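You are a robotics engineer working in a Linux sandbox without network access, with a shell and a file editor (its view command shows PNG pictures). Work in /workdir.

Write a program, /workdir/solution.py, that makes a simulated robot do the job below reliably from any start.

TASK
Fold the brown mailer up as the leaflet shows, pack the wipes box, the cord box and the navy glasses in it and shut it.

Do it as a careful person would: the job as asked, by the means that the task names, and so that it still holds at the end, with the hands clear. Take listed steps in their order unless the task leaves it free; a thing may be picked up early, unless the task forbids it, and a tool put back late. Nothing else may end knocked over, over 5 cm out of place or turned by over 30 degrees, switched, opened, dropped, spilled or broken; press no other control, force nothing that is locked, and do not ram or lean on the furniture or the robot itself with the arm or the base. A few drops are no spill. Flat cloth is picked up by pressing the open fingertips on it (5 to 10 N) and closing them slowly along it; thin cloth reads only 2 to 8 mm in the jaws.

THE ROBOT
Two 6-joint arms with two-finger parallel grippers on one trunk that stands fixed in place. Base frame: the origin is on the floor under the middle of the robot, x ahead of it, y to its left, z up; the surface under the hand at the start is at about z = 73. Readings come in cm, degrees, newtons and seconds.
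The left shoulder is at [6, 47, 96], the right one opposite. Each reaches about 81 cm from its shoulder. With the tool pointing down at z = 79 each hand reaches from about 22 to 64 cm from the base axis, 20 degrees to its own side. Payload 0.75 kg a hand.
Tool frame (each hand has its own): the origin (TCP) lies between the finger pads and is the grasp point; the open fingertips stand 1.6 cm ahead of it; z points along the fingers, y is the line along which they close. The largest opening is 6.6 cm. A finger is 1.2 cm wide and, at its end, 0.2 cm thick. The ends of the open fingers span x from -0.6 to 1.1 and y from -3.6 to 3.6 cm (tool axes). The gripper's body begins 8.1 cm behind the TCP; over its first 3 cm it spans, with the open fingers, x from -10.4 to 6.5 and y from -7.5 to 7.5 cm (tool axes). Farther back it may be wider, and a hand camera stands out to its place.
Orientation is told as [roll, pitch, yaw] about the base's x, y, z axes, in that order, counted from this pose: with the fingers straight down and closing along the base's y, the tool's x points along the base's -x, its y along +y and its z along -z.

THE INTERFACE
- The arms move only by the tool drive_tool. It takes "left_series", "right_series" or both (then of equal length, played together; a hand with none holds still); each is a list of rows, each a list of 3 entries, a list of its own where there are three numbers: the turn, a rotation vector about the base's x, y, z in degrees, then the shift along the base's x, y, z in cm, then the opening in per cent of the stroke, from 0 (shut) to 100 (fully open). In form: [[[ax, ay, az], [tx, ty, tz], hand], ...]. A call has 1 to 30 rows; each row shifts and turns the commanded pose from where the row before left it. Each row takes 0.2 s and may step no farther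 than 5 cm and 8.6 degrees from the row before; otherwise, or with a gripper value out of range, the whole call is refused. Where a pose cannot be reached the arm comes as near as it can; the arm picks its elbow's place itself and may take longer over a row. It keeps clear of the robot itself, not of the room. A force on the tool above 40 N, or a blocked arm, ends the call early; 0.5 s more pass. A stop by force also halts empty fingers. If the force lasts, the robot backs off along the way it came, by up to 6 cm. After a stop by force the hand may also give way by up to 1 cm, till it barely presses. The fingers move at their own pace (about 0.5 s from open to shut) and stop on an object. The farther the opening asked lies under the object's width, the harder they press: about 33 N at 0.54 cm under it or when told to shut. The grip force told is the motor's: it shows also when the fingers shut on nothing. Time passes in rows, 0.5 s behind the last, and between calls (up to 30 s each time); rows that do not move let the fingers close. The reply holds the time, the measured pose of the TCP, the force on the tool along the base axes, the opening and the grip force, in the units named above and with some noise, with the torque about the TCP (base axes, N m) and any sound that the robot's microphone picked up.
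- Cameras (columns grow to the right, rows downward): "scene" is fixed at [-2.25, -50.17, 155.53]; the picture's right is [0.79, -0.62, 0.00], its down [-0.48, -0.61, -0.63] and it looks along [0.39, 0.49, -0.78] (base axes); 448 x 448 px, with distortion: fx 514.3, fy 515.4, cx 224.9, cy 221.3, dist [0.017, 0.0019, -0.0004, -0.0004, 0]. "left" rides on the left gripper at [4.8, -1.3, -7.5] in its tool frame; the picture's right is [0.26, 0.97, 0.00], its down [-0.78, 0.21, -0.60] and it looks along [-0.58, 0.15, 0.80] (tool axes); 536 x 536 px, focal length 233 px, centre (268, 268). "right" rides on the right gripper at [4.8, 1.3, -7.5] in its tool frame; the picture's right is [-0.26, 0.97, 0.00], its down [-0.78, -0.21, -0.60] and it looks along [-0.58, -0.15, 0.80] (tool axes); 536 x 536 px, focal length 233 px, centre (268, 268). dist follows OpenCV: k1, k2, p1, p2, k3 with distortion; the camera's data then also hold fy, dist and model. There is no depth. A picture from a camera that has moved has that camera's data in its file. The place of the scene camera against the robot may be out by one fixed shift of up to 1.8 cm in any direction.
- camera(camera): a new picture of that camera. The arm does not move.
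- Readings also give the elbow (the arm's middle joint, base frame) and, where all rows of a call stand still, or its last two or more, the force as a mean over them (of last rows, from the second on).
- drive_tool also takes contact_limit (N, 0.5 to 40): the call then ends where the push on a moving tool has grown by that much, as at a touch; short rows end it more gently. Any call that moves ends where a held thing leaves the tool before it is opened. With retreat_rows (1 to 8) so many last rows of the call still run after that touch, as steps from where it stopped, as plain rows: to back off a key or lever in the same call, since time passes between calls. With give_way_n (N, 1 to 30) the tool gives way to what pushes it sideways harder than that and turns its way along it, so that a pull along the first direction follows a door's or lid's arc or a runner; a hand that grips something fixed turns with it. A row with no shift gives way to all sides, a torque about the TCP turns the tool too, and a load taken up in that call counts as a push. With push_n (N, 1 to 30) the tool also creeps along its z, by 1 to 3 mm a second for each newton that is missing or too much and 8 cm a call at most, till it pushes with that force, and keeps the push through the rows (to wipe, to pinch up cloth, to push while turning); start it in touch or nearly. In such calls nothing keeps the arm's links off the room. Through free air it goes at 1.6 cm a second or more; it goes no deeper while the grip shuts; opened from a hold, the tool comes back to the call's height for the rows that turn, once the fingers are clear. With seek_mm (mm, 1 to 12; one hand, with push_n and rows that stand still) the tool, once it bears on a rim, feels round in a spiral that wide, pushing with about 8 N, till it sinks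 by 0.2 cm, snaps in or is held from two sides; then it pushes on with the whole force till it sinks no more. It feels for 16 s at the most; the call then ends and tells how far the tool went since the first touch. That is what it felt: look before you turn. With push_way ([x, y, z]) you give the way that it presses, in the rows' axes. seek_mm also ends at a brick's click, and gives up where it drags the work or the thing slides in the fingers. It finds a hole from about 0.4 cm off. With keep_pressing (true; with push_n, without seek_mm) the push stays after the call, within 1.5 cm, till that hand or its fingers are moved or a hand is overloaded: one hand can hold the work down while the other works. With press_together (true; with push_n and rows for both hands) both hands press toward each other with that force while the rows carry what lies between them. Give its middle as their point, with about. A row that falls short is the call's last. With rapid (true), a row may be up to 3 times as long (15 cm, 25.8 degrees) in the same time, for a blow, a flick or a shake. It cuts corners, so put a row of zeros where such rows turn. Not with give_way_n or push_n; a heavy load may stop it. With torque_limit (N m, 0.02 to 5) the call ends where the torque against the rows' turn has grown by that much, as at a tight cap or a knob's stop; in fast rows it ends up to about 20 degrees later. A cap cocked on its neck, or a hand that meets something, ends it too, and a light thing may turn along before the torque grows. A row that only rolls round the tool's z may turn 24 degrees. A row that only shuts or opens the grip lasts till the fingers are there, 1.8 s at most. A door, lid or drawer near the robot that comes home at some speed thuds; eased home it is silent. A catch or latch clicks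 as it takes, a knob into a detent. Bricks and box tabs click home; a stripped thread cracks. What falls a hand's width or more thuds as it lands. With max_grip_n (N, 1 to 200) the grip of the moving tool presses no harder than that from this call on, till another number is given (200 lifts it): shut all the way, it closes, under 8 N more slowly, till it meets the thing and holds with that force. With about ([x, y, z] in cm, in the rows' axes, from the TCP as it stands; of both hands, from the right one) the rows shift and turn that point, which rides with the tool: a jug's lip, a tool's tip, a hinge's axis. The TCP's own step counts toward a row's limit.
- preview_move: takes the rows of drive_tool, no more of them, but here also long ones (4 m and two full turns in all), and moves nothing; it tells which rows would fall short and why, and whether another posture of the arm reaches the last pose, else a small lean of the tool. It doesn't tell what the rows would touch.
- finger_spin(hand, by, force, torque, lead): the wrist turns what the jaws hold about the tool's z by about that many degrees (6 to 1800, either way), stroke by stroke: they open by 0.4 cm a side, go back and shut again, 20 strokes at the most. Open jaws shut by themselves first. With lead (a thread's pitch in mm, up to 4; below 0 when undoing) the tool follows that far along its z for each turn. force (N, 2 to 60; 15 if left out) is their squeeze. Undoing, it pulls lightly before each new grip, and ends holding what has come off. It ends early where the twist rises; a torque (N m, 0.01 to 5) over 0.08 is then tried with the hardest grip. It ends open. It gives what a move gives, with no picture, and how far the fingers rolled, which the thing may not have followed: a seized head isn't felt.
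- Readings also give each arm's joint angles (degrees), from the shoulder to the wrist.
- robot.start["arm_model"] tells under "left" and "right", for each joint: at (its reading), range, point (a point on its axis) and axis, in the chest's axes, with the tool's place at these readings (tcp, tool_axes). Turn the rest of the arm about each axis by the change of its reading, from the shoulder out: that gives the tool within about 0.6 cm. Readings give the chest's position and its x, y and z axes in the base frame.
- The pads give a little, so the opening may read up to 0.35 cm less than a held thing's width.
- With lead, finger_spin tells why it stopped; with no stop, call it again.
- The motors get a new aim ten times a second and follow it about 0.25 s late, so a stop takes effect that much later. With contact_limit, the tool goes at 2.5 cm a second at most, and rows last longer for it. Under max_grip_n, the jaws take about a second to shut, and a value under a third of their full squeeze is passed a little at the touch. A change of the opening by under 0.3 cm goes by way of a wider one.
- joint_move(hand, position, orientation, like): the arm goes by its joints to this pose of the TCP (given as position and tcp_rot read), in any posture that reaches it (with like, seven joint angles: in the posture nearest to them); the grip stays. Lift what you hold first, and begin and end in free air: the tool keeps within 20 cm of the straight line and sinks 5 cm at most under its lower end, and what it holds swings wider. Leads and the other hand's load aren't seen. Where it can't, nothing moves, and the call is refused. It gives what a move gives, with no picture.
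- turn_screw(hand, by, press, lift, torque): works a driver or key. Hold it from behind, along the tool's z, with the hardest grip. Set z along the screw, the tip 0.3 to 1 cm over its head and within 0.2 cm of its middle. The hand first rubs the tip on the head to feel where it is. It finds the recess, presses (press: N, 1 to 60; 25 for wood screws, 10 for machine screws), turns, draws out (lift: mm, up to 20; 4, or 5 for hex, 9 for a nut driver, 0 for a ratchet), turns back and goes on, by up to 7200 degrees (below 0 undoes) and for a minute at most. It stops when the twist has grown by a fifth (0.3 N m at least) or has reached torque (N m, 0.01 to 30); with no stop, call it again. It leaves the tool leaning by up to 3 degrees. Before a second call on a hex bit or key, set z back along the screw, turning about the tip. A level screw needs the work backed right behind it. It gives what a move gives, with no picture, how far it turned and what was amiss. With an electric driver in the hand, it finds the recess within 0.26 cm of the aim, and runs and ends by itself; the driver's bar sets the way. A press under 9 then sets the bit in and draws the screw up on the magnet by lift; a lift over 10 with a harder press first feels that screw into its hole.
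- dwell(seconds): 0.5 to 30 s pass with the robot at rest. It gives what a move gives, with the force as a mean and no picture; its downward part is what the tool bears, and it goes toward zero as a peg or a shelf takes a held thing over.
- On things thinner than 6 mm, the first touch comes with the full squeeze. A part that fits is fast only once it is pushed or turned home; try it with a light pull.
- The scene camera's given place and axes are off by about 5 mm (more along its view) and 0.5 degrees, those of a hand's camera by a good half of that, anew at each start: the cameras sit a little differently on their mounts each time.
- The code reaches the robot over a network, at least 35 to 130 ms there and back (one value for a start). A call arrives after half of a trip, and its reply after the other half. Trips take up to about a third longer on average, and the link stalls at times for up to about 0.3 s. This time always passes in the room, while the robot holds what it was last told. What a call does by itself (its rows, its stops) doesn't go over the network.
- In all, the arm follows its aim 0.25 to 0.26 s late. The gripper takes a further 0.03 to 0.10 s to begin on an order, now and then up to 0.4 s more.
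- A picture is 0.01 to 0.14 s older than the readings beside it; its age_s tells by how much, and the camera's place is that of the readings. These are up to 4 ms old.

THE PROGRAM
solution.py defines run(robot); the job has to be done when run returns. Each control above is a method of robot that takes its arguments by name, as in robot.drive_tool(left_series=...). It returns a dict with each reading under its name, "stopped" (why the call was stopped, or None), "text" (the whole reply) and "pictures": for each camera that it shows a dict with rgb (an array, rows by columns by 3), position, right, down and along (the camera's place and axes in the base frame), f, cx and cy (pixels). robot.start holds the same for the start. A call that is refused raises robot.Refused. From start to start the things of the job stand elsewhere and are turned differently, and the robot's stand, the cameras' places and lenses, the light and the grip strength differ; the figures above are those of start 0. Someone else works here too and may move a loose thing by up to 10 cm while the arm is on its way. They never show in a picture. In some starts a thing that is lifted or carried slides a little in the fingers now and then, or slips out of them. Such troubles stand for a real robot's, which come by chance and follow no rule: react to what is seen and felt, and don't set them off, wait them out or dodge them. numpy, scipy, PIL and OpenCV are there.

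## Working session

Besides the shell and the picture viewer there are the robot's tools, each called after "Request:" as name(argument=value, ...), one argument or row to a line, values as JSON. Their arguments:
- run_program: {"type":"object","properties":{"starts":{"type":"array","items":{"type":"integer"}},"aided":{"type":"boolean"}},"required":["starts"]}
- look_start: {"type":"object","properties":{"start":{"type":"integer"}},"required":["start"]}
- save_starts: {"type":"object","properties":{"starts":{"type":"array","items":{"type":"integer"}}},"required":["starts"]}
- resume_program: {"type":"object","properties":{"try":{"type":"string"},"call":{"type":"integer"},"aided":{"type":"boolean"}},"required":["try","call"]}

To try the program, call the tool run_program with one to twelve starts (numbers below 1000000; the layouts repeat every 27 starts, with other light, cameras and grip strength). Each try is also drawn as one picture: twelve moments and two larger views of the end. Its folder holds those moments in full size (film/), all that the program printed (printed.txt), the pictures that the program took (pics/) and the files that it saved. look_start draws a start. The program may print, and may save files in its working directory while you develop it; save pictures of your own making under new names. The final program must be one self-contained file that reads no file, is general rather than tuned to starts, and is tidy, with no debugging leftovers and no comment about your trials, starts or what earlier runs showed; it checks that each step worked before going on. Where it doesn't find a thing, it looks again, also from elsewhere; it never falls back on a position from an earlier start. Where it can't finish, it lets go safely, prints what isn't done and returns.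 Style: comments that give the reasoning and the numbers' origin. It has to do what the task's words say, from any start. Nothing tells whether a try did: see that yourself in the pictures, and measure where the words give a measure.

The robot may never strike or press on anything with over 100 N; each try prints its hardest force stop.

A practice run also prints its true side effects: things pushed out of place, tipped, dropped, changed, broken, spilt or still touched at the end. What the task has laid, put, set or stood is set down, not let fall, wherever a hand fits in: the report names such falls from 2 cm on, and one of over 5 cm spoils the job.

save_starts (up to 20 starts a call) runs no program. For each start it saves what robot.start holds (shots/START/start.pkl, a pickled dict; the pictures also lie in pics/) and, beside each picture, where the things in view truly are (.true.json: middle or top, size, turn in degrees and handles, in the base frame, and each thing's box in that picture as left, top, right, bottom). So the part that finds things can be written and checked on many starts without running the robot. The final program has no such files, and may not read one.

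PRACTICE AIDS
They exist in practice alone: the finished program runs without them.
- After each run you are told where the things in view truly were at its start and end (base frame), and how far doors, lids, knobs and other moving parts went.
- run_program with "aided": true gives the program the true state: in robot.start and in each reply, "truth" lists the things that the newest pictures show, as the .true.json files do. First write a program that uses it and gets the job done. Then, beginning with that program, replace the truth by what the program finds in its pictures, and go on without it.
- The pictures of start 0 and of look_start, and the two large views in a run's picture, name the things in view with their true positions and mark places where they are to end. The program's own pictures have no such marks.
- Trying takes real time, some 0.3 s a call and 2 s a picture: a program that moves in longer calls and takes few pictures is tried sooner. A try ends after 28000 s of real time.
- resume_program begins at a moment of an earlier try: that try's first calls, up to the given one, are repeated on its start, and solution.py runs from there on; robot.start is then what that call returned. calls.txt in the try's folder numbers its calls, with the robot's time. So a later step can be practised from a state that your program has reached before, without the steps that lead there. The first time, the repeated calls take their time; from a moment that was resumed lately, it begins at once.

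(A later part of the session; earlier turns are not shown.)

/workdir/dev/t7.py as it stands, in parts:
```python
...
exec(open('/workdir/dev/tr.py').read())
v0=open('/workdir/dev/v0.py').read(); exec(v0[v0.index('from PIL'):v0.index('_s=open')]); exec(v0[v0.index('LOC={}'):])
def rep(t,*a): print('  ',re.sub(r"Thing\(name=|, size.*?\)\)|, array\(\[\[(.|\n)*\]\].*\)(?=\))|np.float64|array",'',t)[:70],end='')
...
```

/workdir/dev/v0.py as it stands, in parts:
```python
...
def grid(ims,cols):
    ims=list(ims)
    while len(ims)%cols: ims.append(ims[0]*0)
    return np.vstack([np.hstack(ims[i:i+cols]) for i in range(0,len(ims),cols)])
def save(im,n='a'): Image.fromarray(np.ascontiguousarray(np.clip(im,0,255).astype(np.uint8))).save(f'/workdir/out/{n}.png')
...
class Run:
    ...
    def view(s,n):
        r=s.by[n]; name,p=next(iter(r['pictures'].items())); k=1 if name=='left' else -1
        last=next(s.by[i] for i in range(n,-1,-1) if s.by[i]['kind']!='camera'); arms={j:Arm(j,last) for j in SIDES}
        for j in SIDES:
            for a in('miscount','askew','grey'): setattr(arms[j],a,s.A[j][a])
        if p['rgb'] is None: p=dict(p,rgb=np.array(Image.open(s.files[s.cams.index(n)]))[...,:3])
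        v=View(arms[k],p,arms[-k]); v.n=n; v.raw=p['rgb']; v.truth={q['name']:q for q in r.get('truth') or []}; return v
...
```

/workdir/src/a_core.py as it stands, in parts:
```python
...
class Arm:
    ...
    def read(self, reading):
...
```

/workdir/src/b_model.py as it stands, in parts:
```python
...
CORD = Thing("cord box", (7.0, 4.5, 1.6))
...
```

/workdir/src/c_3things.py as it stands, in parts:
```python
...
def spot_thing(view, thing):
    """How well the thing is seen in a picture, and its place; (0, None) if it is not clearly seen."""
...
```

Request:
run_program(
  starts=[0,3,6,11,19,24],
  aided=true,
)

```text
start 0: the program ran to its end; ended at 375 s after 222 calls; force stops 1, the hardest at 40 N; side effects: order box is still touched; picture: runs/068_start0/film.png
truly, at the start (base frame, cm): brown mailer middle [28.3, -6.7, 73.1], turned -79.0 degrees; wipes box middle [59.6, -16.7, 73.8], turned 110.0 degrees; brown mailer inside top [28.7, -6.6, 73.3], turned -79.0 degrees; cord box middle [47.1, 19.2, 73.8], turned -152.0 degrees; navy glasses middle [34.8, -34.4, 74.3], turned 35.0 degrees; brown mailer left back ear middle [34.1, 6.4, 73.1], turned to 0.0 degrees (shut 90.0, open 0.0); brown mailer left lid wing middle [42.4, 7.2, 73.1], turned to 0.0 degrees (shut 90.0, open 0.0); brown mailer left outer wall middle [25.9, 6.1, 73.1], turned to -0.0 degrees (shut 90.0, open 0.0); brown mailer left wall top middle [25.2, 9.5, 73.1], turned to -0.0 degrees (shut 90.0, open 0.0); brown mailer left inner wall middle [24.6, 12.9, 73.1], turned to -0.0 degrees (shut 90.0, open 0.0); brown mailer back wall middle [36.5, -5.1, 73.1], turned to -0.0 degrees (shut 90.0, open 0.0); brown mailer lid middle [44.5, -3.6, 73.1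], turned to -0.0 degrees (shut 90.0, open 0.0); navy glasses right temple middle [33.9, -34.0, 73.8], turned to 87.6 degrees (shut 88.0, open 0.0); brown mailer left front ear middle [18.1, 3.3, 73.1], turned to -0.0 degrees (shut 90.0, open 0.0); navy glasses left temple middle [34.7, -33.4, 73.2], turned to 85.0 degrees (shut 85.0, open 0.0); brown mailer tuck flap middle [52.1, -2.1, 73.1], turned to -0.0 degrees (shut 90.0, open 0.0)
truly, at the end (base frame, cm): brown mailer middle [37.4, 0.9, 73.1], turned -87.0 degrees; wipes box middle [59.6, -16.7, 73.8], turned 110.0 degrees; brown mailer inside top [37.8, 1.0, 73.3], turned -87.0 degrees; cord box middle [50.5, 18.9, 73.8], turned -152.0 degrees; brown mailer back wall middle [45.5, 1.4, 74.3], turned to 20.9 degrees (shut 90.0, open 0.0); brown mailer front wall middle [29.1, 0.4, 73.2], turned to -0.0 degrees (shut 90.0, open 0.0); brown mailer left back ear middle [44.6, 13.2, 74.2], turned to 0.3 degrees (shut 90.0, open 0.0); brown mailer left outer wall middle [36.6, 13.9, 73.2], turned to 0.0 degrees (shut 90.0, open 0.0); brown mailer lid middle [52.5, 1.9, 78.2], turned to 13.6 degrees (shut 90.0, open 0.0); brown mailer right back ear middle [46.0, -10.3, 74.2], turned to 0.3 degrees (shut 90.0, open 0.0); brown mailer right outer wall middle [38.1, -12.0, 73.2], turned to 0.0 degrees (shut 90.0, open 0.0); brown mailer left front ear middle [28.5, 12.2, 73.2], turned to 0.2 degrees (shut 90.0, open 0.0); brown mailer left wall top middle [36.4, 17.4, 73.2], turned to 0.5 degrees (shut 90.0, open 0.0); brown mailer left lid wing middle [51.8, 12.8, 78.2], turned to 0.2 degrees (shut 90.0, open 0.0); brown mailer right front ear middle [29.9, -11.3, 73.2], turned to 0.2 degrees (shut 90.0, open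 0.0); brown mailer right lid wing middle [53.2, -9.1, 78.2], turned to -1.4 degrees (shut 90.0, open 0.0)
truly, parts that move: brown mailer left back ear turns from 90 (shut) to 0 (open) degrees: 0 at the start, -0.1 to 0.3 on the way, 0.3 at the end; brown mailer left lid wing turns from 90 (shut) to 0 (open) degrees: 0 at the start, 0 to 0.2 on the way, 0.2 at the end; brown mailer left outer wall turns from 90 (shut) to 0 (open) degrees: -0 at the start, -0.1 to 0.6 on the way, 0 at the end; brown mailer left wall top turns from 90 (shut) to 0 (open) degrees: -0 at the start, -0 to 0.6 on the way, 0.5 at the end; brown mailer left inner wall turns from 90 (shut) to 0 (open) degrees: -0 at the start, -0 to -0 on the way, -0 at the end; brown mailer back wall turns from 90 (shut) to 0 (open) degrees: -0 at the start, -0 to 65.9 on the way, 20.9 at the end; brown mailer lid turns from 90 (shut) to 0 (open) degrees: -0 at the start, -0 to 40.4 on the way, 13.6 at the end; navy glasses right temple turns from 88 (shut) to 0 (open) degrees: 87.6 at the start, 87.6 to 87.6 on the way, 87.6 at the end
ABORT could not tip blank 375s real 503s; the cord box was not found tip_blank(-1,) 1 tip_blank(-1,) 2 ! tip_blank(-1,) 3

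start 3: the program ran to its end; ended at 376 s after 208 calls; force stops 0; side effects: order box is still touched; picture: runs/068_start3/film.png
truly, at the start (base frame, cm): brown mailer middle [27.5, -12.6, 73.1], turned -57.0 degrees; wipes box middle [51.7, -40.2, 73.8], turned -166.0 degrees; brown mailer inside top [27.8, -12.4, 73.3], turned -57.0 degrees; navy glasses middle [34.6, -40.8, 74.3], turned -25.0 degrees; brown mailer left back ear middle [28.0, 1.7, 73.1], turned to 0.0 degrees (shut 90.0, open 0.0); brown mailer left outer wall middle [20.4, -1.7, 73.1], turned to -0.0 degrees (shut 90.0, open 0.0); brown mailer back wall middle [34.5, -8.1, 73.1], turned to -0.0 degrees (shut 90.0, open 0.0); brown mailer left lid wing middle [35.3, 5.5, 73.1], turned to 0.0 degrees (shut 90.0, open 0.0); brown mailer left wall top middle [18.5, 1.2, 73.1], turned to -0.0 degrees (shut 90.0, open 0.0); brown mailer lid middle [41.3, -3.7, 73.1], turned to -0.0 degrees (shut 90.0, open 0.0); brown mailer left inner wall middle [16.7, 4.1, 73.1], turned to -0.0 degrees (shut 90.0, open 0.0); brown mailer front wall middle [20.5, -17.1, 73.1], turned to 0.0 degrees (shut 90.0, open 0.0); navy glasses right temple middle [34.5, -39.8, 73.8], turned to 87.6 degrees (shut 88.0, open 0.0); brown mailer tuck flap middle [47.8, 0.5, 73.1], turned to -0.0 degrees (shut 90.0, open 0.0); navy glasses left temple middle [35.4, -40.2, 73.2], turned to 85.0 degrees (shut 85.0, open 0.0); brown mailer right back ear middle [40.7, -18.1, 73.1], turned to 0.0 degrees (shut 90.0, open 0.0)
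truly, at the end (base frame, cm): brown mailer middle [36.8, -0.1, 73.1], turned -84.0 degrees; wipes box middle [51.7, -40.2, 73.8], turned -166.0 degrees; brown mailer inside top [37.2, -0.1, 73.3], turned -84.0 degrees; navy glasses middle [34.6, -40.8, 74.3], turned -25.0 degrees; brown mailer back wall middle [44.9, 0.7, 74.3], turned to 21.7 degrees (shut 90.0, open 0.0); brown mailer front wall middle [28.6, -1.0, 73.2], turned to -0.0 degrees (shut 90.0, open 0.0); brown mailer left back ear middle [43.5, 12.4, 74.3], turned to 0.3 degrees (shut 90.0, open 0.0); brown mailer left outer wall middle [35.5, 12.8, 73.2], turned to 0.0 degrees (shut 90.0, open 0.0); brown mailer lid middle [51.9, 1.4, 78.3], turned to 12.4 degrees (shut 90.0, open 0.0); brown mailer right back ear middle [45.9, -11.0, 74.3], turned to 0.3 degrees (shut 90.0, open 0.0); brown mailer right outer wall middle [38.1, -13.1, 73.2], turned to 0.1 degrees (shut 90.0, open 0.0); brown mailer left front ear middle [27.5, 10.7, 73.2], turned to 0.1 degrees (shut 90.0, open 0.0); brown mailer left wall top middle [35.1, 16.3, 73.2], turned to 0.5 degrees (shut 90.0, open 0.0); brown mailer left lid wing middle [50.7, 12.4, 78.3], turned to 0.2 degrees (shut 90.0, open 0.0); brown mailer right front ear middle [29.9, -12.6, 73.2], turned to 0.2 degrees (shut 90.0, open 0.0); brown mailer right lid wing middle [53.0, -9.5, 78.2], turned to -1.3 degrees (shut 90.0, open 0.0)
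truly, parts that move: brown mailer left back ear turns from 90 (shut) to 0 (open) degrees: 0 at the start, -0.1 to 0.4 on the way, 0.3 at the end; brown mailer left outer wall turns from 90 (shut) to 0 (open) degrees: -0 at the start, -0 to 0.6 on the way, 0 at the end; brown mailer back wall turns from 90 (shut) to 0 (open) degrees: -0 at the start, -0 to 68 on the way, 21.7 at the end; brown mailer left lid wing turns from 90 (shut) to 0 (open) degrees: 0 at the start, 0 to 0.3 on the way, 0.2 at the end; brown mailer left wall top turns from 90 (shut) to 0 (open) degrees: -0 at the start, -0 to 0.6 on the way, 0.5 at the end; brown mailer lid turns from 90 (shut) to 0 (open) degrees: -0 at the start, -0 to 38.1 on the way, 12.4 at the end; brown mailer left inner wall turns from 90 (shut) to 0 (open) degrees: -0 at the start, -0 to -0 on the way, -0 at the end; brown mailer front wall turns from 90 (shut) to 0 (open) degrees: 0 at the start, 0 to 0.1 on the way, -0 at the end
ABORT could not tip blank 376s real 541s; drag(31.5, -3) 1 tip_blank(-1,) 1 tip_blank(-1,) 2 tip_blank(-1,) 3

start 6: the program ran to its end; ended at 352 s after 217 calls; force stops 0; side effects: order box is still touched; picture: runs/068_start6/film.png
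truly, at the start (base frame, cm): brown mailer middle [33.1, 7.9, 73.1], turned -111.0 degrees; wipes box middle [52.9, -18.6, 73.8], turned 24.0 degrees; brown mailer inside top [33.5, 7.7, 73.3], turned -111.0 degrees; cord box middle [54.8, 22.9, 73.8], turned 107.0 degrees; navy glasses middle [29.0, -20.0, 74.3], turned 15.0 degrees; brown mailer left outer wall middle [37.8, 20.0, 73.1], turned to -0.0 degrees (shut 90.0, open 0.0); brown mailer left back ear middle [44.9, 15.9, 73.1], turned to 0.0 degrees (shut 90.0, open 0.0); brown mailer left wall top middle [39.0, 23.2, 73.1], turned to -0.0 degrees (shut 90.0, open 0.0); brown mailer back wall middle [40.8, 4.9, 73.1], turned to -0.0 degrees (shut 90.0, open 0.0); brown mailer left front ear middle [29.7, 21.8, 73.1], turned to -0.0 degrees (shut 90.0, open 0.0); brown mailer left inner wall middle [40.2, 26.4, 73.1], turned to -0.0 degrees (shut 90.0, open 0.0); brown mailer left lid wing middle [52.4, 12.2, 73.1], turned to 0.0 degrees (shut 90.0, open 0.0); navy glasses right temple middle [28.3, -19.2, 73.8], turned to 87.6 degrees (shut 88.0, open 0.0); brown mailer front wall middle [25.4, 10.8, 73.1], turned to 0.0 degrees (shut 90.0, open 0.0); navy glasses left temple middle [29.2, -19.0, 73.2], turned to 85.0 degrees (shut 85.0, open 0.0); brown mailer right inner wall middle [25.9, -10.7, 73.1], turned to -0.0 degrees (shut 90.0, open 0.0)
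truly, at the end (base frame, cm): brown mailer middle [36.6, 3.5, 73.1], turned -98.0 degrees; wipes box middle [52.9, -18.6, 73.8], turned 24.0 degrees; brown mailer inside top [37.0, 3.5, 73.3], turned -98.0 degrees; cord box middle [60.7, 21.3, 73.8], turned 94.0 degrees; navy glasses middle [29.0, -25.6, 74.3], turned -5.0 degrees; brown mailer back wall middle [44.6, 2.4, 74.3], turned to 20.9 degrees (shut 90.0, open 0.0); brown mailer front wall middle [28.4, 4.6, 73.2], turned to 0.1 degrees (shut 90.0, open 0.0); brown mailer right back ear middle [42.9, -9.2, 74.2], turned to 0.2 degrees (shut 90.0, open 0.0); brown mailer right outer wall middle [34.9, -9.4, 73.2], turned to 0.1 degrees (shut 90.0, open 0.0); brown mailer lid middle [51.6, 1.5, 78.3], turned to 14.3 degrees (shut 90.0, open 0.0); brown mailer left back ear middle [46.0, 14.1, 74.2], turned to 0.2 degrees (shut 90.0, open 0.0); brown mailer left outer wall middle [38.3, 16.4, 73.1], turned to 0.0 degrees (shut 90.0, open 0.0); brown mailer right front ear middle [26.9, -7.1, 73.2], turned to 0.1 degrees (shut 90.0, open 0.0); brown mailer right wall top middle [34.4, -12.8, 73.2], turned to 0.5 degrees (shut 90.0, open 0.0); brown mailer right lid wing middle [50.1, -9.4, 78.3], turned to 0.1 degrees (shut 90.0, open 0.0); brown mailer left front ear middle [30.1, 16.2, 73.2], turned to 0.1 degrees (shut 90.0, open 0.0)
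truly, parts that move: brown mailer left outer wall turns from 90 (shut) to 0 (open) degrees: -0 at the start, -0.1 to 0.5 on the way, 0 at the end; brown mailer left back ear turns from 90 (shut) to 0 (open) degrees: 0 at the start, -0.1 to 0.3 on the way, 0.2 at the end; brown mailer left wall top turns from 90 (shut) to 0 (open) degrees: -0 at the start, -0 to 0.6 on the way, 0.5 at the end; brown mailer back wall turns from 90 (shut) to 0 (open) degrees: -0 at the start, -0 to 65.1 on the way, 20.9 at the end; brown mailer left front ear turns from 90 (shut) to 0 (open) degrees: -0 at the start, -0 to 0.1 on the way, 0.1 at the end; brown mailer left inner wall turns from 90 (shut) to 0 (open) degrees: -0 at the start, -0 to -0 on the way, -0 at the end; brown mailer left lid wing turns from 90 (shut) to 0 (open) degrees: 0 at the start, -1.5 to 6.9 on the way, -1.4 at the end; navy glasses right temple turns from 88 (shut) to 0 (open) degrees: 87.6 at the start, 87.6 to 87.7 on the way, 87.6 at the end
ABORT could not tip blank 352s real 508s; tip_blank(1,) 1 tip_blank(1,) 2 tip_blank(1,) 3

start 11: the program ran to its end; ended at 286 s after 173 calls; force stops 1, the hardest at 40 N; side effects: none; picture: runs/068_start11/film.png
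truly, at the start (base frame, cm): brown mailer middle [33.2, -4.8, 73.1], turned -96.0 degrees; wipes box middle [50.6, -30.5, 73.8], turned 26.0 degrees; brown mailer inside top [33.6, -4.8, 73.3], turned -96.0 degrees; cord box middle [65.1, 10.6, 73.8], turned 89.0 degrees; navy glasses middle [34.5, -35.0, 74.3], turned 31.0 degrees; navy glasses right temple middle [33.6, -34.5, 73.8], turned to 87.6 degrees (shut 88.0, open 0.0); navy glasses left temple middle [34.4, -34.0, 73.2], turned to 85.0 degrees (shut 85.0, open 0.0); brown mailer left outer wall middle [34.6, 8.2, 73.1], turned to -0.0 degrees (shut 90.0, open 0.0); brown mailer left back ear middle [42.6, 6.1, 73.1], turned to 0.0 degrees (shut 90.0, open 0.0); brown mailer left wall top middle [34.9, 11.6, 73.1], turned to -0.0 degrees (shut 90.0, open 0.0); brown mailer back wall middle [41.5, -5.6, 73.1], turned to -0.0 degrees (shut 90.0, open 0.0); brown mailer left front ear middle [26.3, 7.8, 73.1], turned to -0.0 degrees (shut 90.0, open 0.0); brown mailer front wall middle [25.0, -3.9, 73.1], turned to -0.0 degrees (shut 90.0, open 0.0); brown mailer left inner wall middle [35.3, 15.0, 73.1], turned to -0.0 degrees (shut 90.0, open 0.0); brown mailer right inner wall middle [31.2, -24.6, 73.1], turned to -0.0 degrees (shut 90.0, open 0.0); sun stick middle [31.3, -51.5, 74.2], turned -94.0 degrees
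truly, at the end (base frame, cm): brown mailer middle [37.9, 0.6, 73.1], turned -86.0 degrees; wipes box middle [50.6, -30.5, 73.8], turned 26.0 degrees; brown mailer inside top [38.3, 0.6, 73.3], turned -86.0 degrees; cord box middle [65.1, 10.6, 73.8], turned 89.0 degrees; navy glasses middle [34.5, -35.0, 74.3], turned 31.0 degrees; brown mailer right inner wall middle [39.3, -19.3, 73.2], turned to -0.0 degrees (shut 90.0, open 0.0); brown mailer right wall top middle [39.0, -15.9, 73.2], turned to 0.6 degrees (shut 90.0, open 0.0); brown mailer left inner wall middle [36.5, 20.4, 73.2], turned to -0.0 degrees (shut 90.0, open 0.0); brown mailer left lid wing middle [52.1, 12.6, 78.5], turned to 0.1 degrees (shut 90.0, open 0.0); brown mailer left wall top middle [36.7, 17.0, 73.2], turned to 0.5 degrees (shut 90.0, open 0.0); brown mailer right lid wing middle [53.6, -9.4, 78.5], turned to 0.5 degrees (shut 90.0, open 0.0); brown mailer left back ear middle [45.0, 12.8, 74.3], turned to 0.4 degrees (shut 90.0, open 0.0); brown mailer right back ear middle [46.6, -10.6, 74.3], turned to 0.2 degrees (shut 90.0, open 0.0); brown mailer right outer wall middle [38.8, -12.4, 73.2], turned to 0.2 degrees (shut 90.0, open 0.0); brown mailer left outer wall middle [37.0, 13.5, 73.2], turned to 0.1 degrees (shut 90.0, open 0.0); brown mailer right front ear middle [30.6, -11.7, 73.2], turned to 0.3 degrees (shut 90.0, open 0.0)
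truly, parts that move: navy glasses right temple turns from 88 (shut) to 0 (open) degrees: 87.6 at the start, 87.6 to 87.6 on the way, 87.6 at the end; navy glasses left temple turns from 85 (shut) to 0 (open) degrees: 85 at the start, 85 to 85 on the way, 85 at the end; brown mailer left outer wall turns from 90 (shut) to 0 (open) degrees: -0 at the start, -0.1 to 0.7 on the way, 0.1 at the end; brown mailer left back ear turns from 90 (shut) to 0 (open) degrees: 0 at the start, -0.2 to 0.4 on the way, 0.4 at the end; brown mailer left wall top turns from 90 (shut) to 0 (open) degrees: -0 at the start, -0 to 0.6 on the way, 0.5 at the end; brown mailer back wall turns from 90 (shut) to 0 (open) degrees: -0 at the start, -0 to 64.8 on the way, 22.8 at the end; brown mailer left front ear turns from 90 (shut) to 0 (open) degrees: -0 at the start, -0 to 0.4 on the way, 0.3 at the end; brown mailer front wall turns from 90 (shut) to 0 (open) degrees: -0 at the start, -0 to 0.1 on the way, 0 at the end
ABORT could not tip blank 286s real 409s; tip_blank(-1,) 1 tip_blank(-1,) 2 tip_blank(-1,) 3 !

start 19: the program ran to its end; ended at 313 s after 183 calls; force stops 2, the hardest at 40 N; side effects: order box is still touched; picture: runs/068_start19/film.png
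truly, at the start (base frame, cm): brown mailer middle [36.2, 0.2, 73.1], turned -59.0 degrees; wipes box middle [62.2, -20.8, 73.8], turned -98.0 degrees; brown mailer inside top [36.5, 0.4, 73.3], turned -59.0 degrees; cord box middle [53.9, 32.4, 73.8], turned -155.0 degrees; navy glasses middle [40.0, -29.0, 74.3], turned 27.0 degrees; brown mailer right front ear middle [35.3, -14.1, 73.1], turned to -0.0 degrees (shut 90.0, open 0.0); brown mailer left outer wall middle [29.5, 11.3, 73.1], turned to -0.0 degrees (shut 90.0, open 0.0); brown mailer left back ear middle [37.1, 14.5, 73.1], turned to 0.0 degrees (shut 90.0, open 0.0); brown mailer left wall top middle [27.7, 14.3, 73.1], turned to -0.0 degrees (shut 90.0, open 0.0); brown mailer front wall middle [29.1, -4.1, 73.1], turned to 0.0 degrees (shut 90.0, open 0.0); brown mailer right outer wall middle [42.9, -10.9, 73.1], turned to -0.0 degrees (shut 90.0, open 0.0); brown mailer right wall top middle [44.7, -13.9, 73.1], turned to -0.0 degrees (shut 90.0, open 0.0); brown mailer back wall middle [43.3, 4.5, 73.1], turned to -0.0 degrees (shut 90.0, open 0.0); brown mailer left front ear middle [23.1, 6.0, 73.1], turned to -0.0 degrees (shut 90.0, open 0.0); brown mailer left inner wall middle [25.9, 17.2, 73.1], turned to -0.0 degrees (shut 90.0, open 0.0); navy glasses right temple middle [39.2, -28.5, 73.8], turned to 87.6 degrees (shut 88.0, open 0.0)
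truly, at the end (base frame, cm): brown mailer middle [36.9, -0.6, 73.1], turned -95.0 degrees; wipes box middle [62.2, -20.8, 73.8], turned -98.0 degrees; brown mailer inside top [37.3, -0.7, 73.3], turned -95.0 degrees; cord box middle [53.9, 32.4, 73.8], turned -155.0 degrees; navy glasses middle [40.0, -29.0, 74.3], turned 27.0 degrees; brown mailer back wall middle [45.0, -1.3, 74.3], turned to 21.9 degrees (shut 90.0, open 0.0); brown mailer front wall middle [28.7, 0.1, 73.2], turned to 0.0 degrees (shut 90.0, open 0.0); brown mailer right back ear middle [43.8, -13.0, 74.3], turned to 0.2 degrees (shut 90.0, open 0.0); brown mailer right outer wall middle [35.8, -13.6, 73.2], turned to 0.0 degrees (shut 90.0, open 0.0); brown mailer lid middle [51.8, -1.9, 78.5], turned to 15.7 degrees (shut 90.0, open 0.0); brown mailer left back ear middle [45.8, 10.4, 74.3], turned to 0.3 degrees (shut 90.0, open 0.0); brown mailer left outer wall middle [38.0, 12.3, 73.2], turned to 0.0 degrees (shut 90.0, open 0.0); brown mailer right front ear middle [27.8, -11.6, 73.2], turned to 0.1 degrees (shut 90.0, open 0.0); brown mailer right wall top middle [35.5, -17.0, 73.2], turned to 0.4 degrees (shut 90.0, open 0.0); brown mailer right lid wing middle [50.9, -12.9, 78.5], turned to 0.1 degrees (shut 90.0, open 0.0); brown mailer left front ear middle [29.8, 11.8, 73.2], turned to 0.4 degrees (shut 90.0, open 0.0)
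truly, parts that move: brown mailer right front ear turns from 90 (shut) to 0 (open) degrees: -0 at the start, -0 to 0.1 on the way, 0.1 at the end; brown mailer left outer wall turns from 90 (shut) to 0 (open) degrees: -0 at the start, -0 to 0.6 on the way, 0 at the end; brown mailer left back ear turns from 90 (shut) to 0 (open) degrees: 0 at the start, -0.1 to 0.3 on the way, 0.3 at the end; brown mailer left wall top turns from 90 (shut) to 0 (open) degrees: -0 at the start, -0 to 0.7 on the way, 0.5 at the end; brown mailer front wall turns from 90 (shut) to 0 (open) degrees: 0 at the start, 0 to 0.1 on the way, 0 at the end; brown mailer right outer wall turns from 90 (shut) to 0 (open) degrees: -0 at the start, -0 to 0.6 on the way, 0 at the end; brown mailer right wall top turns from 90 (shut) to 0 (open) degrees: -0 at the start, -0 to 0.6 on the way, 0.4 at the end; brown mailer back wall turns from 90 (shut) to 0 (open) degrees: -0 at the start, -0 to 66.5 on the way, 21.9 at the end
ABORT could not tip blank 313s real 448s; drag(31.5, 1) 1 tip_blank(1,) 1 ! tip_blank(1,) 2 ! tip_blank(1,) 3

start 24: the program ran to its end; ended at 189 s after 119 calls; force stops 0; side effects: none; picture: runs/068_start24/film.png
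truly, at the start (base frame, cm): brown mailer middle [24.7, 6.8, 73.1], turned -90.0 degrees; wipes box middle [51.3, -16.0, 73.8], turned 146.0 degrees; brown mailer inside top [25.1, 6.8, 73.3], turned -90.0 degrees; cord box middle [42.2, 28.0, 73.8], turned -29.0 degrees; navy glasses middle [37.7, -18.1, 74.3], turned 19.0 degrees; brown mailer left lid wing middle [41.2, 17.7, 73.1], turned to 0.0 degrees (shut 90.0, open 0.0); brown mailer left back ear middle [32.9, 18.5, 73.1], turned to 0.0 degrees (shut 90.0, open 0.0); brown mailer lid middle [41.2, 6.7, 73.1], turned to -0.0 degrees (shut 90.0, open 0.0); brown mailer back wall middle [33.0, 6.7, 73.1], turned to -0.0 degrees (shut 90.0, open 0.0); brown mailer left outer wall middle [24.8, 19.8, 73.1], turned to -0.0 degrees (shut 90.0, open 0.0); brown mailer left wall top middle [24.8, 23.3, 73.1], turned to -0.0 degrees (shut 90.0, open 0.0); brown mailer tuck flap middle [48.9, 6.6, 73.1], turned to -0.0 degrees (shut 90.0, open 0.0); navy glasses right temple middle [36.9, -17.5, 73.8], turned to 87.6 degrees (shut 88.0, open 0.0); brown mailer left inner wall middle [24.8, 26.7, 73.1], turned to -0.0 degrees (shut 90.0, open 0.0); navy glasses left temple middle [37.8, -17.2, 73.2], turned to 85.0 degrees (shut 85.0, open 0.0); brown mailer right inner wall middle [24.6, -13.1, 73.1], turned to -0.0 degrees (shut 90.0, open 0.0)
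truly, at the end (base frame, cm): brown mailer middle [24.7, 6.8, 73.1], turned -90.0 degrees; wipes box middle [51.3, -16.0, 73.8], turned 146.0 degrees; brown mailer inside top [25.1, 6.8, 73.3], turned -90.0 degrees; cord box middle [46.8, 29.5, 73.8], turned -29.0 degrees; navy glasses middle [37.7, -18.1, 74.3], turned 19.0 degrees; brown mailer right inner wall middle [24.6, -13.1, 73.1], turned to -0.0 degrees (shut 90.0, open 0.0); brown mailer left inner wall middle [24.8, 26.7, 73.1], turned to -0.0 degrees (shut 90.0, open 0.0); brown mailer right wall top middle [24.6, -9.7, 73.1], turned to -0.0 degrees (shut 90.0, open 0.0); brown mailer left wall top middle [24.8, 23.3, 73.1], turned to -0.0 degrees (shut 90.0, open 0.0); brown mailer right outer wall middle [24.6, -6.2, 73.1], turned to -0.0 degrees (shut 90.0, open 0.0); brown mailer left outer wall middle [24.8, 19.8, 73.1], turned to -0.0 degrees (shut 90.0, open 0.0); navy glasses right temple middle [36.9, -17.5, 73.8], turned to 87.6 degrees (shut 88.0, open 0.0); brown mailer right back ear middle [32.8, -5.0, 73.1], turned to 0.0 degrees (shut 90.0, open 0.0); brown mailer left back ear middle [32.9, 18.5, 73.1], turned to 0.0 degrees (shut 90.0, open 0.0); navy glasses left temple middle [37.8, -17.2, 73.2], turned to 85.0 degrees (shut 85.0, open 0.0); brown mailer right front ear middle [16.5, -4.9, 73.1], turned to -0.0 degrees (shut 90.0, open 0.0)
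truly, parts that move: brown mailer left lid wing turns from 90 (shut) to 0 (open) degrees: 0 at the start, 0 to 0 on the way, 0 at the end; brown mailer left back ear turns from 90 (shut) to 0 (open) degrees: 0 at the start, 0 to 0 on the way, 0 at the end; brown mailer lid turns from 90 (shut) to 0 (open) degrees: -0 at the start, -0 to -0 on the way, -0 at the end; brown mailer back wall turns from 90 (shut) to 0 (open) degrees: -0 at the start, -0 to -0 on the way, -0 at the end; brown mailer left outer wall turns from 90 (shut) to 0 (open) degrees: -0 at the start, -0 to -0 on the way, -0 at the end; brown mailer left wall top turns from 90 (shut) to 0 (open) degrees: -0 at the start, -0 to -0 on the way, -0 at the end; brown mailer tuck flap turns from 90 (shut) to 0 (open) degrees: -0 at the start, -0 to -0 on the way, -0 at the end; navy glasses right temple turns from 88 (shut) to 0 (open) degrees: 87.6 at the start, 87.6 to 87.6 on the way, 87.6 at the end
ABORT could not move aside 188s real 247s; there is no room for the navy glasses move_aside('navy glasses') 1 there is no room for the navy glasses move_aside('navy glasses') 2 there is no room for the navy glasses move_aside('navy glasses') 3 there is no room for the navy glasses
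```

```bash
cd /workdir; ./r 68_3 . 60; echo; ./r 68_0 . 16; ./r 68_0 'tip_blank' 14
```

```text
cal 15 15
25 calibrated: | M(27.4,-12.8,32.5)
37 spot (-3, -1) cost 1.9: |
37 == move_aside('cord box') 0 t52 |
  49 cord box at [39.4 16.4] 78 err [-0.19 -0.17] 1
49 aside Place(foot=([54., 15., 73.]), yaw=48): |
  52 cord box at [39.6 16.4] 78 err [ 0.01 -0.17] 1
58 grip: l p[25.9 17.8 0.7] e[-0. -0.3 0.2] F[-1 2 1] g4.46 |
60 set: l p[37.4 9. 0.8] e[0. -0.2 0.2] F[-2 4 4] g4.43 |
  64 cord box at [54.4 15.2] 46 err [0.02 0.01] -2
64 == drag(31.5, -3) 0 t96 |
67 dragged: l p[22. 12.2 0.1] e[0.1 0.3 -0.4] F[-3 1 8] g0.0 r p[9.1 -8.7 0.4] e[0.1 -0.3 -0.1] F[-2 -4 11] g0.0 | M(30.5,-4.9,7.6)
69 made up: l p[22.1 12.2 0.1] e[0.5 0.9 -0.4] F[-4 10 14] g0.0 r p[8.7 -7.7 0.4] e[-0.4 0.7 -0.1] F[-5 -2 13] g0.0 | M(29.8,-4.2,6.9)
77 look: | M(29.7,-4.3,6.7)
77 == drag(31.5, -3) 1 t122 |
82 dragged: l p[11. 12. 0.4] e[-0.3 -0.1 -0.1] F[-8 3 12] g0.0 r p[8.5 -11.7 0.4] e[0. -0. -0.1] F[-7 -6 15] g0.0 | M(31.2,-3.3,1.5)
84 made up: l p[11.2 12. 0.4] e[-0.6 -0.5 -0.1] F[-6 0 12] g0.0 r p[8.5 -11.7 0.4] e[0.1 -0. -0.1] F[0 0 11] g0.0 |
92 == lift_lid(-1,) 0 t152 |
96 held: l p[10. -1. 0.4] e[-0. 0.1 0. ] F[-2 4 23] g0.0 |
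100 touch: r p[18.1 -8.3 0.7] e[0.1 0.1 0.2] F[-5 -3 8] g6.35 |
102 up: r p[15. -8.6 5.3] e[-0. -0.4 -0.6] F[10 -2 3] g6.61 | M(30.9,-3.0,-1.0) l=38 wR=8
108 look: | l=11 wR=0
108 == raise_back(-1,) 0 t185 |
110 held: l p[-1.5 2.8 0.4] e[0. -0. 0.] F[-2 2 23] g0.0 |
115 peg15: r p[23.1 -6.7 4. ] e[0.2 -0.7 -0.8] F[3 1 -3] g0.0 | M(31.2,-3.0,0.8) b=5 l=19
116 peg: r p[7.3 -6.9 17. ] e[1. -1. -0.4] F[4 -5 -2] g0.0 | b=68 l=30
122 look: | b=27 l=15
122 == drag(38.0, -3) 0 t210 |
125 dragged: l p[7. 14.3 0.4] e[-0.1 -0. -0.1] F[-6 2 10] g0.0 r p[6.6 -14.8 0.5] e[0.2 -0.1 -0. ] F[-6 -1 10] g0.0 | M(37.5,-3.1,1.0)
127 made up: l p[7.1 14.3 0.4] e[-0.3 -0.1 -0.1] F[-6 0 9] g0.0 r p[6.6 -14.8 0.5] e[0.5 -0.3 -0. ] F[2 2 4] g0.0 |
135 == tip_blank(-1,) 0 t238 |
138 held: l p[-7.1 0.3 0.4] e[-0.1 -0.1 -0. ] F[-3 3 26] g0.0 | b=25
142 tipped: l p[-6.9 0.4 0.4] e[0.1 -0. -0. ] F[-3 6 24] g0.0 r p[2.6 -11.1 20.4] e[-0.2 -0.1 -0. ] F[2 0 -1] g0.0 | M(37.7,-2.8,2.8) b=22
143 off: | wR=-2
147 held: l p[2.5 1.4 0.4] e[-0. 0. 0.] F[1 1 23] g0.0 | M(37.4,-2.3,2.6) l=13
154 == tip_blank(-1,) 1 t276 |
156 held: l p[-7.1 0.4 0.4] e[-0.1 0. 0. ] F[-2 7 25] g0.0 |
160 tipped: l p[-6.8 0.3 0.4] e[0.1 -0. -0. ] F[-2 5 25] g0.0 r p[1. -11. 21.] e[-0. -0. -0.2] F[2 1 0] g0.0 | M(37.5,-1.9,4.5) wR=0
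161 off: | b=20
165 held: l p[2.5 1.3 0.4] e[0. -0.1 0. ] F[-4 6 28] g0.0 | M(37.2,-1.4,3.8) b=22
172 == tip_blank(-1,) 2 t308 |
174 held: l p[-7.1 0.4 0.4] e[-0.1 0.1 -0. ] F[2 -1 23] g0.0 |
178 tipped: l p[-7. 0.5 0.4] e[0. 0.1 -0. ] F[1 -2 24] g0.0 r p[-0.8 -11. 21.7] e[-0. -0. -0.] F[2 0 -1] g0.0 | M(37.4,-1.2,5.6)
179 off: | b=20
183 held: l p[2.4 1.2 0.4] e[-0.1 -0.2 0. ] F[-2 3 23] g0.0 | M(37.0,-0.8,4.9) b=22
190 == tip_blank(-1,) 3 t342 |
192 held: l p[-7. 0.4 0.4] e[0. -0. -0.] F[0 -1 24] g0.0 |
196 tipped: l p[-7. 0.5 0.4] e[0.1 0. -0. ] F[2 -3 24] g0.0 r p[-3.2 -11. 22.1] e[-0. -0. 0.1] F[2 0 0] g0.0 | M(37.1,-0.7,6.0)
197 off: | b=20
201 held: l p[2.4 1.3 0.4] e[-0.1 -0.1 0. ] F[-3 3 27] g0.0 | M(36.8,-0.3,5.6) b=22
208 ABORT could not tip blank: |

cal 16 16
25 calibrated: | M(28.1,-6.5,11.1)
37 spot (-1, -1) cost 8.4: |
37 == move_aside('cord box') 0 t52 |
  49 cord box at [46.6 19.4] 28 err [-0.26  0.04] -0
49 aside Place(foot=([50., 19., 73.]), yaw=28): |
  51 cord box at [46.6 19.4] 28 err [-0.26  0.04] -0
55 grip: l p[23.2 21.8 0.5] e[0.1 -0. -0.1] F[-2 2 1] g4.43 |
57 set: l p[26.5 20.9 0.5] e[0.1 0.1 -0.1] F[-4 3 2] g4.43 |
80 !! the cord box was not found t107 l p[17.5 11.4 16.9] e[0.1 -0.2 0.1] F[-1 2 -1] g6.59 r p[6.9 -47.6 17. ] e[0. 0. 0.] F[-1 1 0] g6.59 |
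89 == drag(31.5, -1) 0 t125 |
93 dragged: l p[14.6 15.2 0.3] e[0.1 0.1 -0.2] F[-5 1 10] g0.0 r p[10.2 -8.8 0.4] e[0.2 -0.3 -0.1] F[-4 -6 11] g0.0 | M(31.6,-1.5,1.1)
95 made up: l p[14.6 15.2 0.3] e[0.4 0.4 -0.2] F[-6 4 14] g0.0 r p[10.1 -8.7 0.4] e[0.6 -0.8 -0.1] F[3 -4 6] g0.0 |
103 == lift_lid(-1,) 0 t154 |
106 held: l p[10.2 -1.2 0.3] e[0.2 -0.1 -0.1] F[0 2 21] g0.0 |
111 touch: r p[18.2 -8.4 0.7] e[0.1 -0. 0.2] F[-3 -2 5] g6.37 |
146 == tip_blank(-1,) 0 t239 |
150 held: l p[-6.9 0.3 0.3] e[0.1 -0.1 -0.1] F[0 1 20] g0.0 | b=24
155 tipped: l p[-6.8 0.4 0.3] e[0.2 0. -0.1] F[0 3 23] g0.0 r p[2.8 -11. 20.6] e[-0.1 0. 0.2] F[3 0 -1] g0.0 | M(38.0,-0.7,2.2) b=22
156 off: |
161 held: l p[2.5 1.4 0.3] e[-0. -0. -0.1] F[-2 5 23] g0.0 | M(37.5,-0.2,1.6) l=14
168 == tip_blank(-1,) 1 t279 |
170 held: l p[-7.2 0.6 0.3] e[-0.2 0.2 -0.1] F[2 -3 22] g0.0 |
174 tipped: l p[-7.1 0.6 0.3] e[-0.1 0.3 -0.1] F[2 -1 23] g0.0 r p[1.2 -10.9 21. ] e[0.1 0.1 -0.1] F[2 1 0] g0.0 | M(37.6,-0.0,2.4)
175 off: | b=19
179 held: l p[2.5 1.5 0.3] e[0. 0.1 -0.1] F[-2 2 24] g0.0 | M(37.3,0.3,2.0) b=21
186 == tip_blank(-1,) 2 t310 |
188 held: l p[-6.9 0.4 0.3] e[0.1 0. -0.1] F[-2 4 23] g0.0 |
  # 192 ['stopped in row 5 (left hand): the force on the tool passed its limit at 40 N (the readings are from after the stop); the commanded pose is now the measured one'
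192 !! an arm was stopped t320 l p[-7. 0.3 0.4] e[0. 0. 0.] F[0 0 0] g0.0 r p[16.9 -13.1 3.5] e[0. 0. 0.] F[-2 -2 0] g0.0 | M(37.5,0.4,2.9)
```

```bash
cd /workdir && grep -h -B2 -A1 'stopped in' runs/068_start{11,19}/rep.txt | cut -c1-190; ./r 68_24 . 12; ./r 68_6 . 18; ./r 68_19 . 12; cat dev/chk.py | head -70
```

```text
158 held: l p[-7. 0.3 0.4] e[0. -0.1 0.1] F[-1 7 30] g0.0 |
160 look: |
  # 162 ['stopped in row 5 (left hand): the force on the tool passed its limit at 40 N (the readings are from after the stop); the commanded pose is now the measured one']
162 !! an arm was stopped t270 l p[-7. 0.2 0.5] e[0. 0. 0.] F[1 0 3] g0.02 r p[16.9 -13. 3.3] e[0. 0. 0.] F[-2 -1 -1] g0.0 | M(37.2,0.1,2.9) b=23
--
130 held: r p[-7.1 -0.2 0.4] e[-0.1 0.2 -0. ] F[-3 -7 26] g0.0 |
132 look: |
  # 134 ['stopped in row 4 (right hand): the force on the tool passed its limit at 40 N (the readings are from after the stop); the commanded pose is now the measured one']
134 !! an arm was stopped t228 l p[17. 13. 4.1] e[0. 0. 0.] F[1 0 1] g0.0 r p[-7.1 -0. 0.5] e[0. 0. 0.] F[0 1 0] g0.0 | M(37.7,-0.1,-3.4) wL=0
--
148 held: r p[-7. -0.4 0.4] e[-0. -0.1 -0. ] F[-1 -8 26] g0.0 |
150 look: |
  # 152 ['stopped in row 4 (right hand): the force on the tool passed its limit at 40 N (the readings are from after the stop); the commanded pose is now the measured one']
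152 !! an arm was stopped t259 l p[17. 13.1 4.3] e[0. 0. 0.] F[0 0 -1] g0.0 r p[-7. -0.4 0.4] e[0. 0. 0.] F[0 0 0] g0.0 |
cal 16 16
25 calibrated: | M(24.5,6.9,0.2)
37 spot (3, 1) cost 6.0: |
37 == move_aside('cord box') 0 t50 |
  51 cord box at [41.8 28.4] 152 err [-0.03  0.11] 1
51 aside Place(foot=([46., 30., 73.]), yaw=152): |
  54 cord box at [41.8 28.4] 152 err [-0.03  0.11] 1
60 grip: l p[17.2 21.4 0.3] e[-0.1 0. -0.3] F[1 0 1] g4.48 |
62 set: l p[21.8 22.9 0.3] e[0.3 -0.1 -0.2] F[-1 0 1] g4.43 |
  75 cord box at [46.6 29.8] 148 err [ 0.19 -0.03] -3
75 == move_aside('navy glasses') 0 t103 |
  77 navy glasses at [ 37.8 -18. ] 20 err [ 0.1  -0.16] 1
cal 14 14
25 calibrated: | M(33.6,8.0,-20.8)
37 spot (7, 1) cost 3.5: |
37 == move_aside('cord box') 0 t50 |
  49 cord box at [55.2 23.4] 108 err [-0.04  0.27] 1
49 aside Place(foot=([61., 21., 73.]), yaw=93): |
  53 cord box at [55.4 22.6] 106 err [ 0.16 -0.53] -1
58 grip: l p[15.2 21.3 0.5] e[0. -0.1 -0.1] F[0 0 1] g4.47 |
60 set: l p[21.1 21.9 0.5] e[0.1 0.1 -0. ] F[-3 0 3] g4.44 |
  64 cord box at [61.2 21.8] 94 err [0.05 0.24] -0
64 == move_aside('navy glasses') 0 t89 |
  66 navy glasses at [ 29.6 -19.8] 14 err [-0.03  0.08] -1
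66 aside Place(foot=([30., -25., 73.]), yaw=-1): |
  68 navy glasses at [ 29.8 -19.8] 16 err [0.17 0.08] 1
76 grip: r p[3.8 -29. 0.9] e[0. 0.2 0. ] F[0 -2 1] g4.56 |
78 set: r p[5.3 -33.6 0.9] e[0. -0.3 -0. ] F[1 -1 6] g4.5 |
  81 navy glasses at [ 29.6 -25.4] 356 err [-0.05  0.08] 1
81 == drag(31.5, 7) 0 t110 |
cal 15 15
25 calibrated: | M(36.7,0.1,31.1)
37 spot (1, 1) cost 4.9: |
37 == drag(31.5, 1) 0 t48 |
40 dragged: l p[8.9 9.7 0.4] e[-0.2 0. -0.1] F[-2 8 14] g0.0 r p[-3.5 -11.1 0.3] e[-0.1 -0.2 -0.2] F[5 -2 8] g0.0 | M(32.2,0.5,5.1)
42 made up: l p[9. 9.6 0.4] e[-0.4 -0. -0.1] F[-3 7 14] g0.0 r p[-3.5 -11.1 0.3] e[-0.4 -0.4 -0.2] F[-4 -7 19] g0.0 |
50 == drag(31.5, 1) 1 t73 |
54 dragged: l p[8.2 11.8 0.4] e[-0.3 -0.1 -0.1] F[-5 2 12] g0.0 r p[6.1 -12.4 0.3] e[-0.3 -0.4 -0.2] F[5 2 9] g0.0 | M(31.5,0.7,1.6)
56 made up: l p[8.5 11.9 0.4] e[-0.4 -0.1 -0.1] F[-6 3 12] g0.0 r p[6.2 -12.2 0.3] e[-0.7 -0.9 -0.2] F[-8 -13 25] g0.0 | M(31.7,0.9,0.8)
64 look: | M(31.5,0.9,0.8)
64 == lift_lid(1,) 0 t100 |
67 held: r p[10.1 1.2 0.4] e[0.1 0.1 -0. ] F[-1 -4 24] g0.0 |
import sys,glob,itertools
exec(''.join(open(f).read() for f in sorted(glob.glob('/workdir/src/[ab]_*.py'))))
from scipy.spatial import ConvexHull, cKDTree
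np.set_printoptions(precision=1,suppress=True,linewidth=200)
def bx(x,y,z): return np.array(list(itertools.product(x,y,z)),float)
def parts(side,gap):
    o=gap/2; P={}
    for s in(1,-1):
        P['fin%+d'%s]=np.vstack([bx((-.55,.55),(s*o,s*(o+.2)),(1.6,)),bx((-1.7,1.6),(s*(o+.3),s*(o+2.1)),(-2.4,)),bx((-2.6,2.7),(s*(o+.6),s*(o+2.85)),(-5,)),bx((-2.8,2.7),(s*(o+.7),s*(o+2.85)),(-7.7,))])
    P['rail']=bx((-3,3),(-7.5,7.5),(-7.9,-12))
    P['block']=bx((-10.8,-5.5),(-2.1,2.1),(-9,-14.5)); P['stalk']=bx((-6,-3),(-1.5,1.5),(-11,-14))
    y=-1.3*side; P['cam']=bx((3,6.6),(y-.9,y+.9),(-7.1,-9.5)); P['wrist']=bx((-3.2,3),(-3,3),(-12,-22))
    return P
_c={}
def hull(V):
    Hh=ConvexHull(V); pts=[]
    for s in Hh.simplices:
        a,b,c=V[s]; n=int(max(np.linalg.norm(a-b),np.linalg.norm(a-c),np.linalg.norm(b-c))/.5)+1
        pts+=[a+(b-a)*i/n+(c-a)*j/n for i in range(n+1) for j in range(n+1-i)]
    pts=np.array(pts); _,i=np.unique(np.round(pts/.3),axis=0,return_index=True)
    return np.vstack([V,pts[i]])
def cloud(side,pose):
    k=(side,round(pose.gap*2)/2)
    if k not in _c:
        P=parts(*k); c=[hull(v) for v in P.values()]
        _c[k]=np.vstack(c)-Z*TIP,np.concatenate([[n]*len(x) for n,x in zip(P,c)])
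    pts,lab=_c[k]; lab=np.where(pts[:,2]>-1.5,'tip',lab); pts=pts@pose.axes.T+pose.tip
    q=solve_joints(side,pose.tip-pose.axes[:,2]*TIP,pose.axes)
    t,_,o,a=chain(side,q); e,w=o[2],o[3]; n1=a[1]; n2=np.cross(a[3],n1)
    fa=np.array([e+(w-e)*t+3.2*(n1*np.cos(k)+n2*np.sin(k)) for t in np.linspace(0,1.05,22) for k in np.arange(0,6.28,.52)])
    return np.vstack([pts,fa]),np.r_[lab,['fore']*len(fa)],q
def pdist(pts,m):
    out={}
    for n,(A_,o) in m.frames.items():
        l=(pts-o)@A_; O=PANELS[n].outline; E=np.roll(O,-1,0)-O; N=np.c_[E[:,1],-E[:,0]]/np.linalg.norm(E,axis=1)[:,None]
        d=((l[:,None,:2]-O)*N).sum(2).max(1); z=abs(l[:,2]-.15)-.15
        out[n]=np.where(z<.2,np.where(d<0,np.where(z<0,d,z),np.hypot(d,np.maximum(z,0))),np.hypot(np.maximum(d,0),z))
    return out
def chk(tag,m,poses,lim=1.2):
    C={s:cloud(s,p) for s,p in poses.items()}; o=f'{tag}:'
    for s,(pts,lab,q) in C.items():
        o+=f' [{NAME[s][0]} q{q.round().astype(int)}'+('!!' if ((q<JOINT_LOW+2)|(q>JOINT_HIGH-2)).any() or q[4]<14 else '')
        D=pdist(pts,m); D['table']=pts[:,2]-73
        d=np.c_[pts[:,0]-17.6,np.maximum(pts[:,2]-83.3,77.3-pts[:,2])]; D['slab']=np.linalg.norm(np.maximum(d,0),axis=1)+np.minimum(d.max(1),0)
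        for n,d in D.items():
            for l in set(lab[d<lim])-{'tip'}: o+=f" {l}/{n if isinstance(n,str) else n[0]}={d[lab==l].min():.1f}" if not(l.startswith('fin') and d[lab==l].min()>.1) else ''
        o+=']'
    if len(C)==2:
        d,i=cKDTree(C[1][0]).query(C[-1][0]); j=d.argmin(); o+=f' hands {d[j]:.1f} {C[1][1][i[j]]}/{C[-1][1][j]}'
    print(' '.join(o.split()))
def clear(m,s,pose,skip=()):
    pts,lab,q=cloud(s,pose); k=~np.isin(lab,['tip','fin+1','fin-1']); pts=pts[k][::3]
    D=pdist(pts,m); d=np.c_[pts[:,0]-17.6,np.maximum(pts[:,2]-83.3,77.3-pts[:,2])]
    return min(min(v.min() for n,v in D.items() if n not in skip),(pts[:,2]-73).min(),(np.linalg.norm(np.maximum(d,0),axis=1)+np.minimum(d.max(1),0)).min()),q
def search(ways,hds,dips,rolls,side=1,top=8,skip=(),other=None):
    res=[]; tree=cKDTree(cloud(-side,other)[0]) if other else None
    for o in itertools.product(hds,dips,rolls):
        worst=9; qs=[]
        for m,f in ways:
            p=f(aim(*o)); c,q=clear(m,side,p,skip); qs.append(q.round().astype(int))
            if tree: c=min(c,tree.query(cloud(side,p)[0][::5])[0].min())
            worst=min(worst,c,(q[4]-10)/5,((q-JOINT_LOW).min())/4,((JOINT_HIGH-q).min())/4)
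            if worst<-.5: break
        if np.ptp(np.array(qs)[:,5])>150: worst=-1
        res.append((round(worst,1),o,qs[0],qs[-1]))
    for r in sorted(res,key=lambda r:-r[0])[:top]: print(*r)
```

```bash
cd /workdir && cat > dev/t8.py <<'E'
exec(open('/workdir/dev/v0.py').read())
ims=[]
for name,ns in (('68_0',None),('68_24',None)):
    R=Run(name); ns=[n for n in R.cams if 37<n<66][:5]
    for n in ns:
        v=R.view(n); im=v.raw.copy(); im[v.clear<.5]//=2
        s,p=spot_thing(v,CORD); cv2.putText(im,f'{name} {n} {s:.2f}',(5,25),0,.8,(255,255,0),2); ims.append(cv2.resize(im,None,fx=.6,fy=.6,interpolation=cv2.INTER_AREA))
save(grid(ims,5))
E
python3 dev/t8.py
```

```text
(no output)
```

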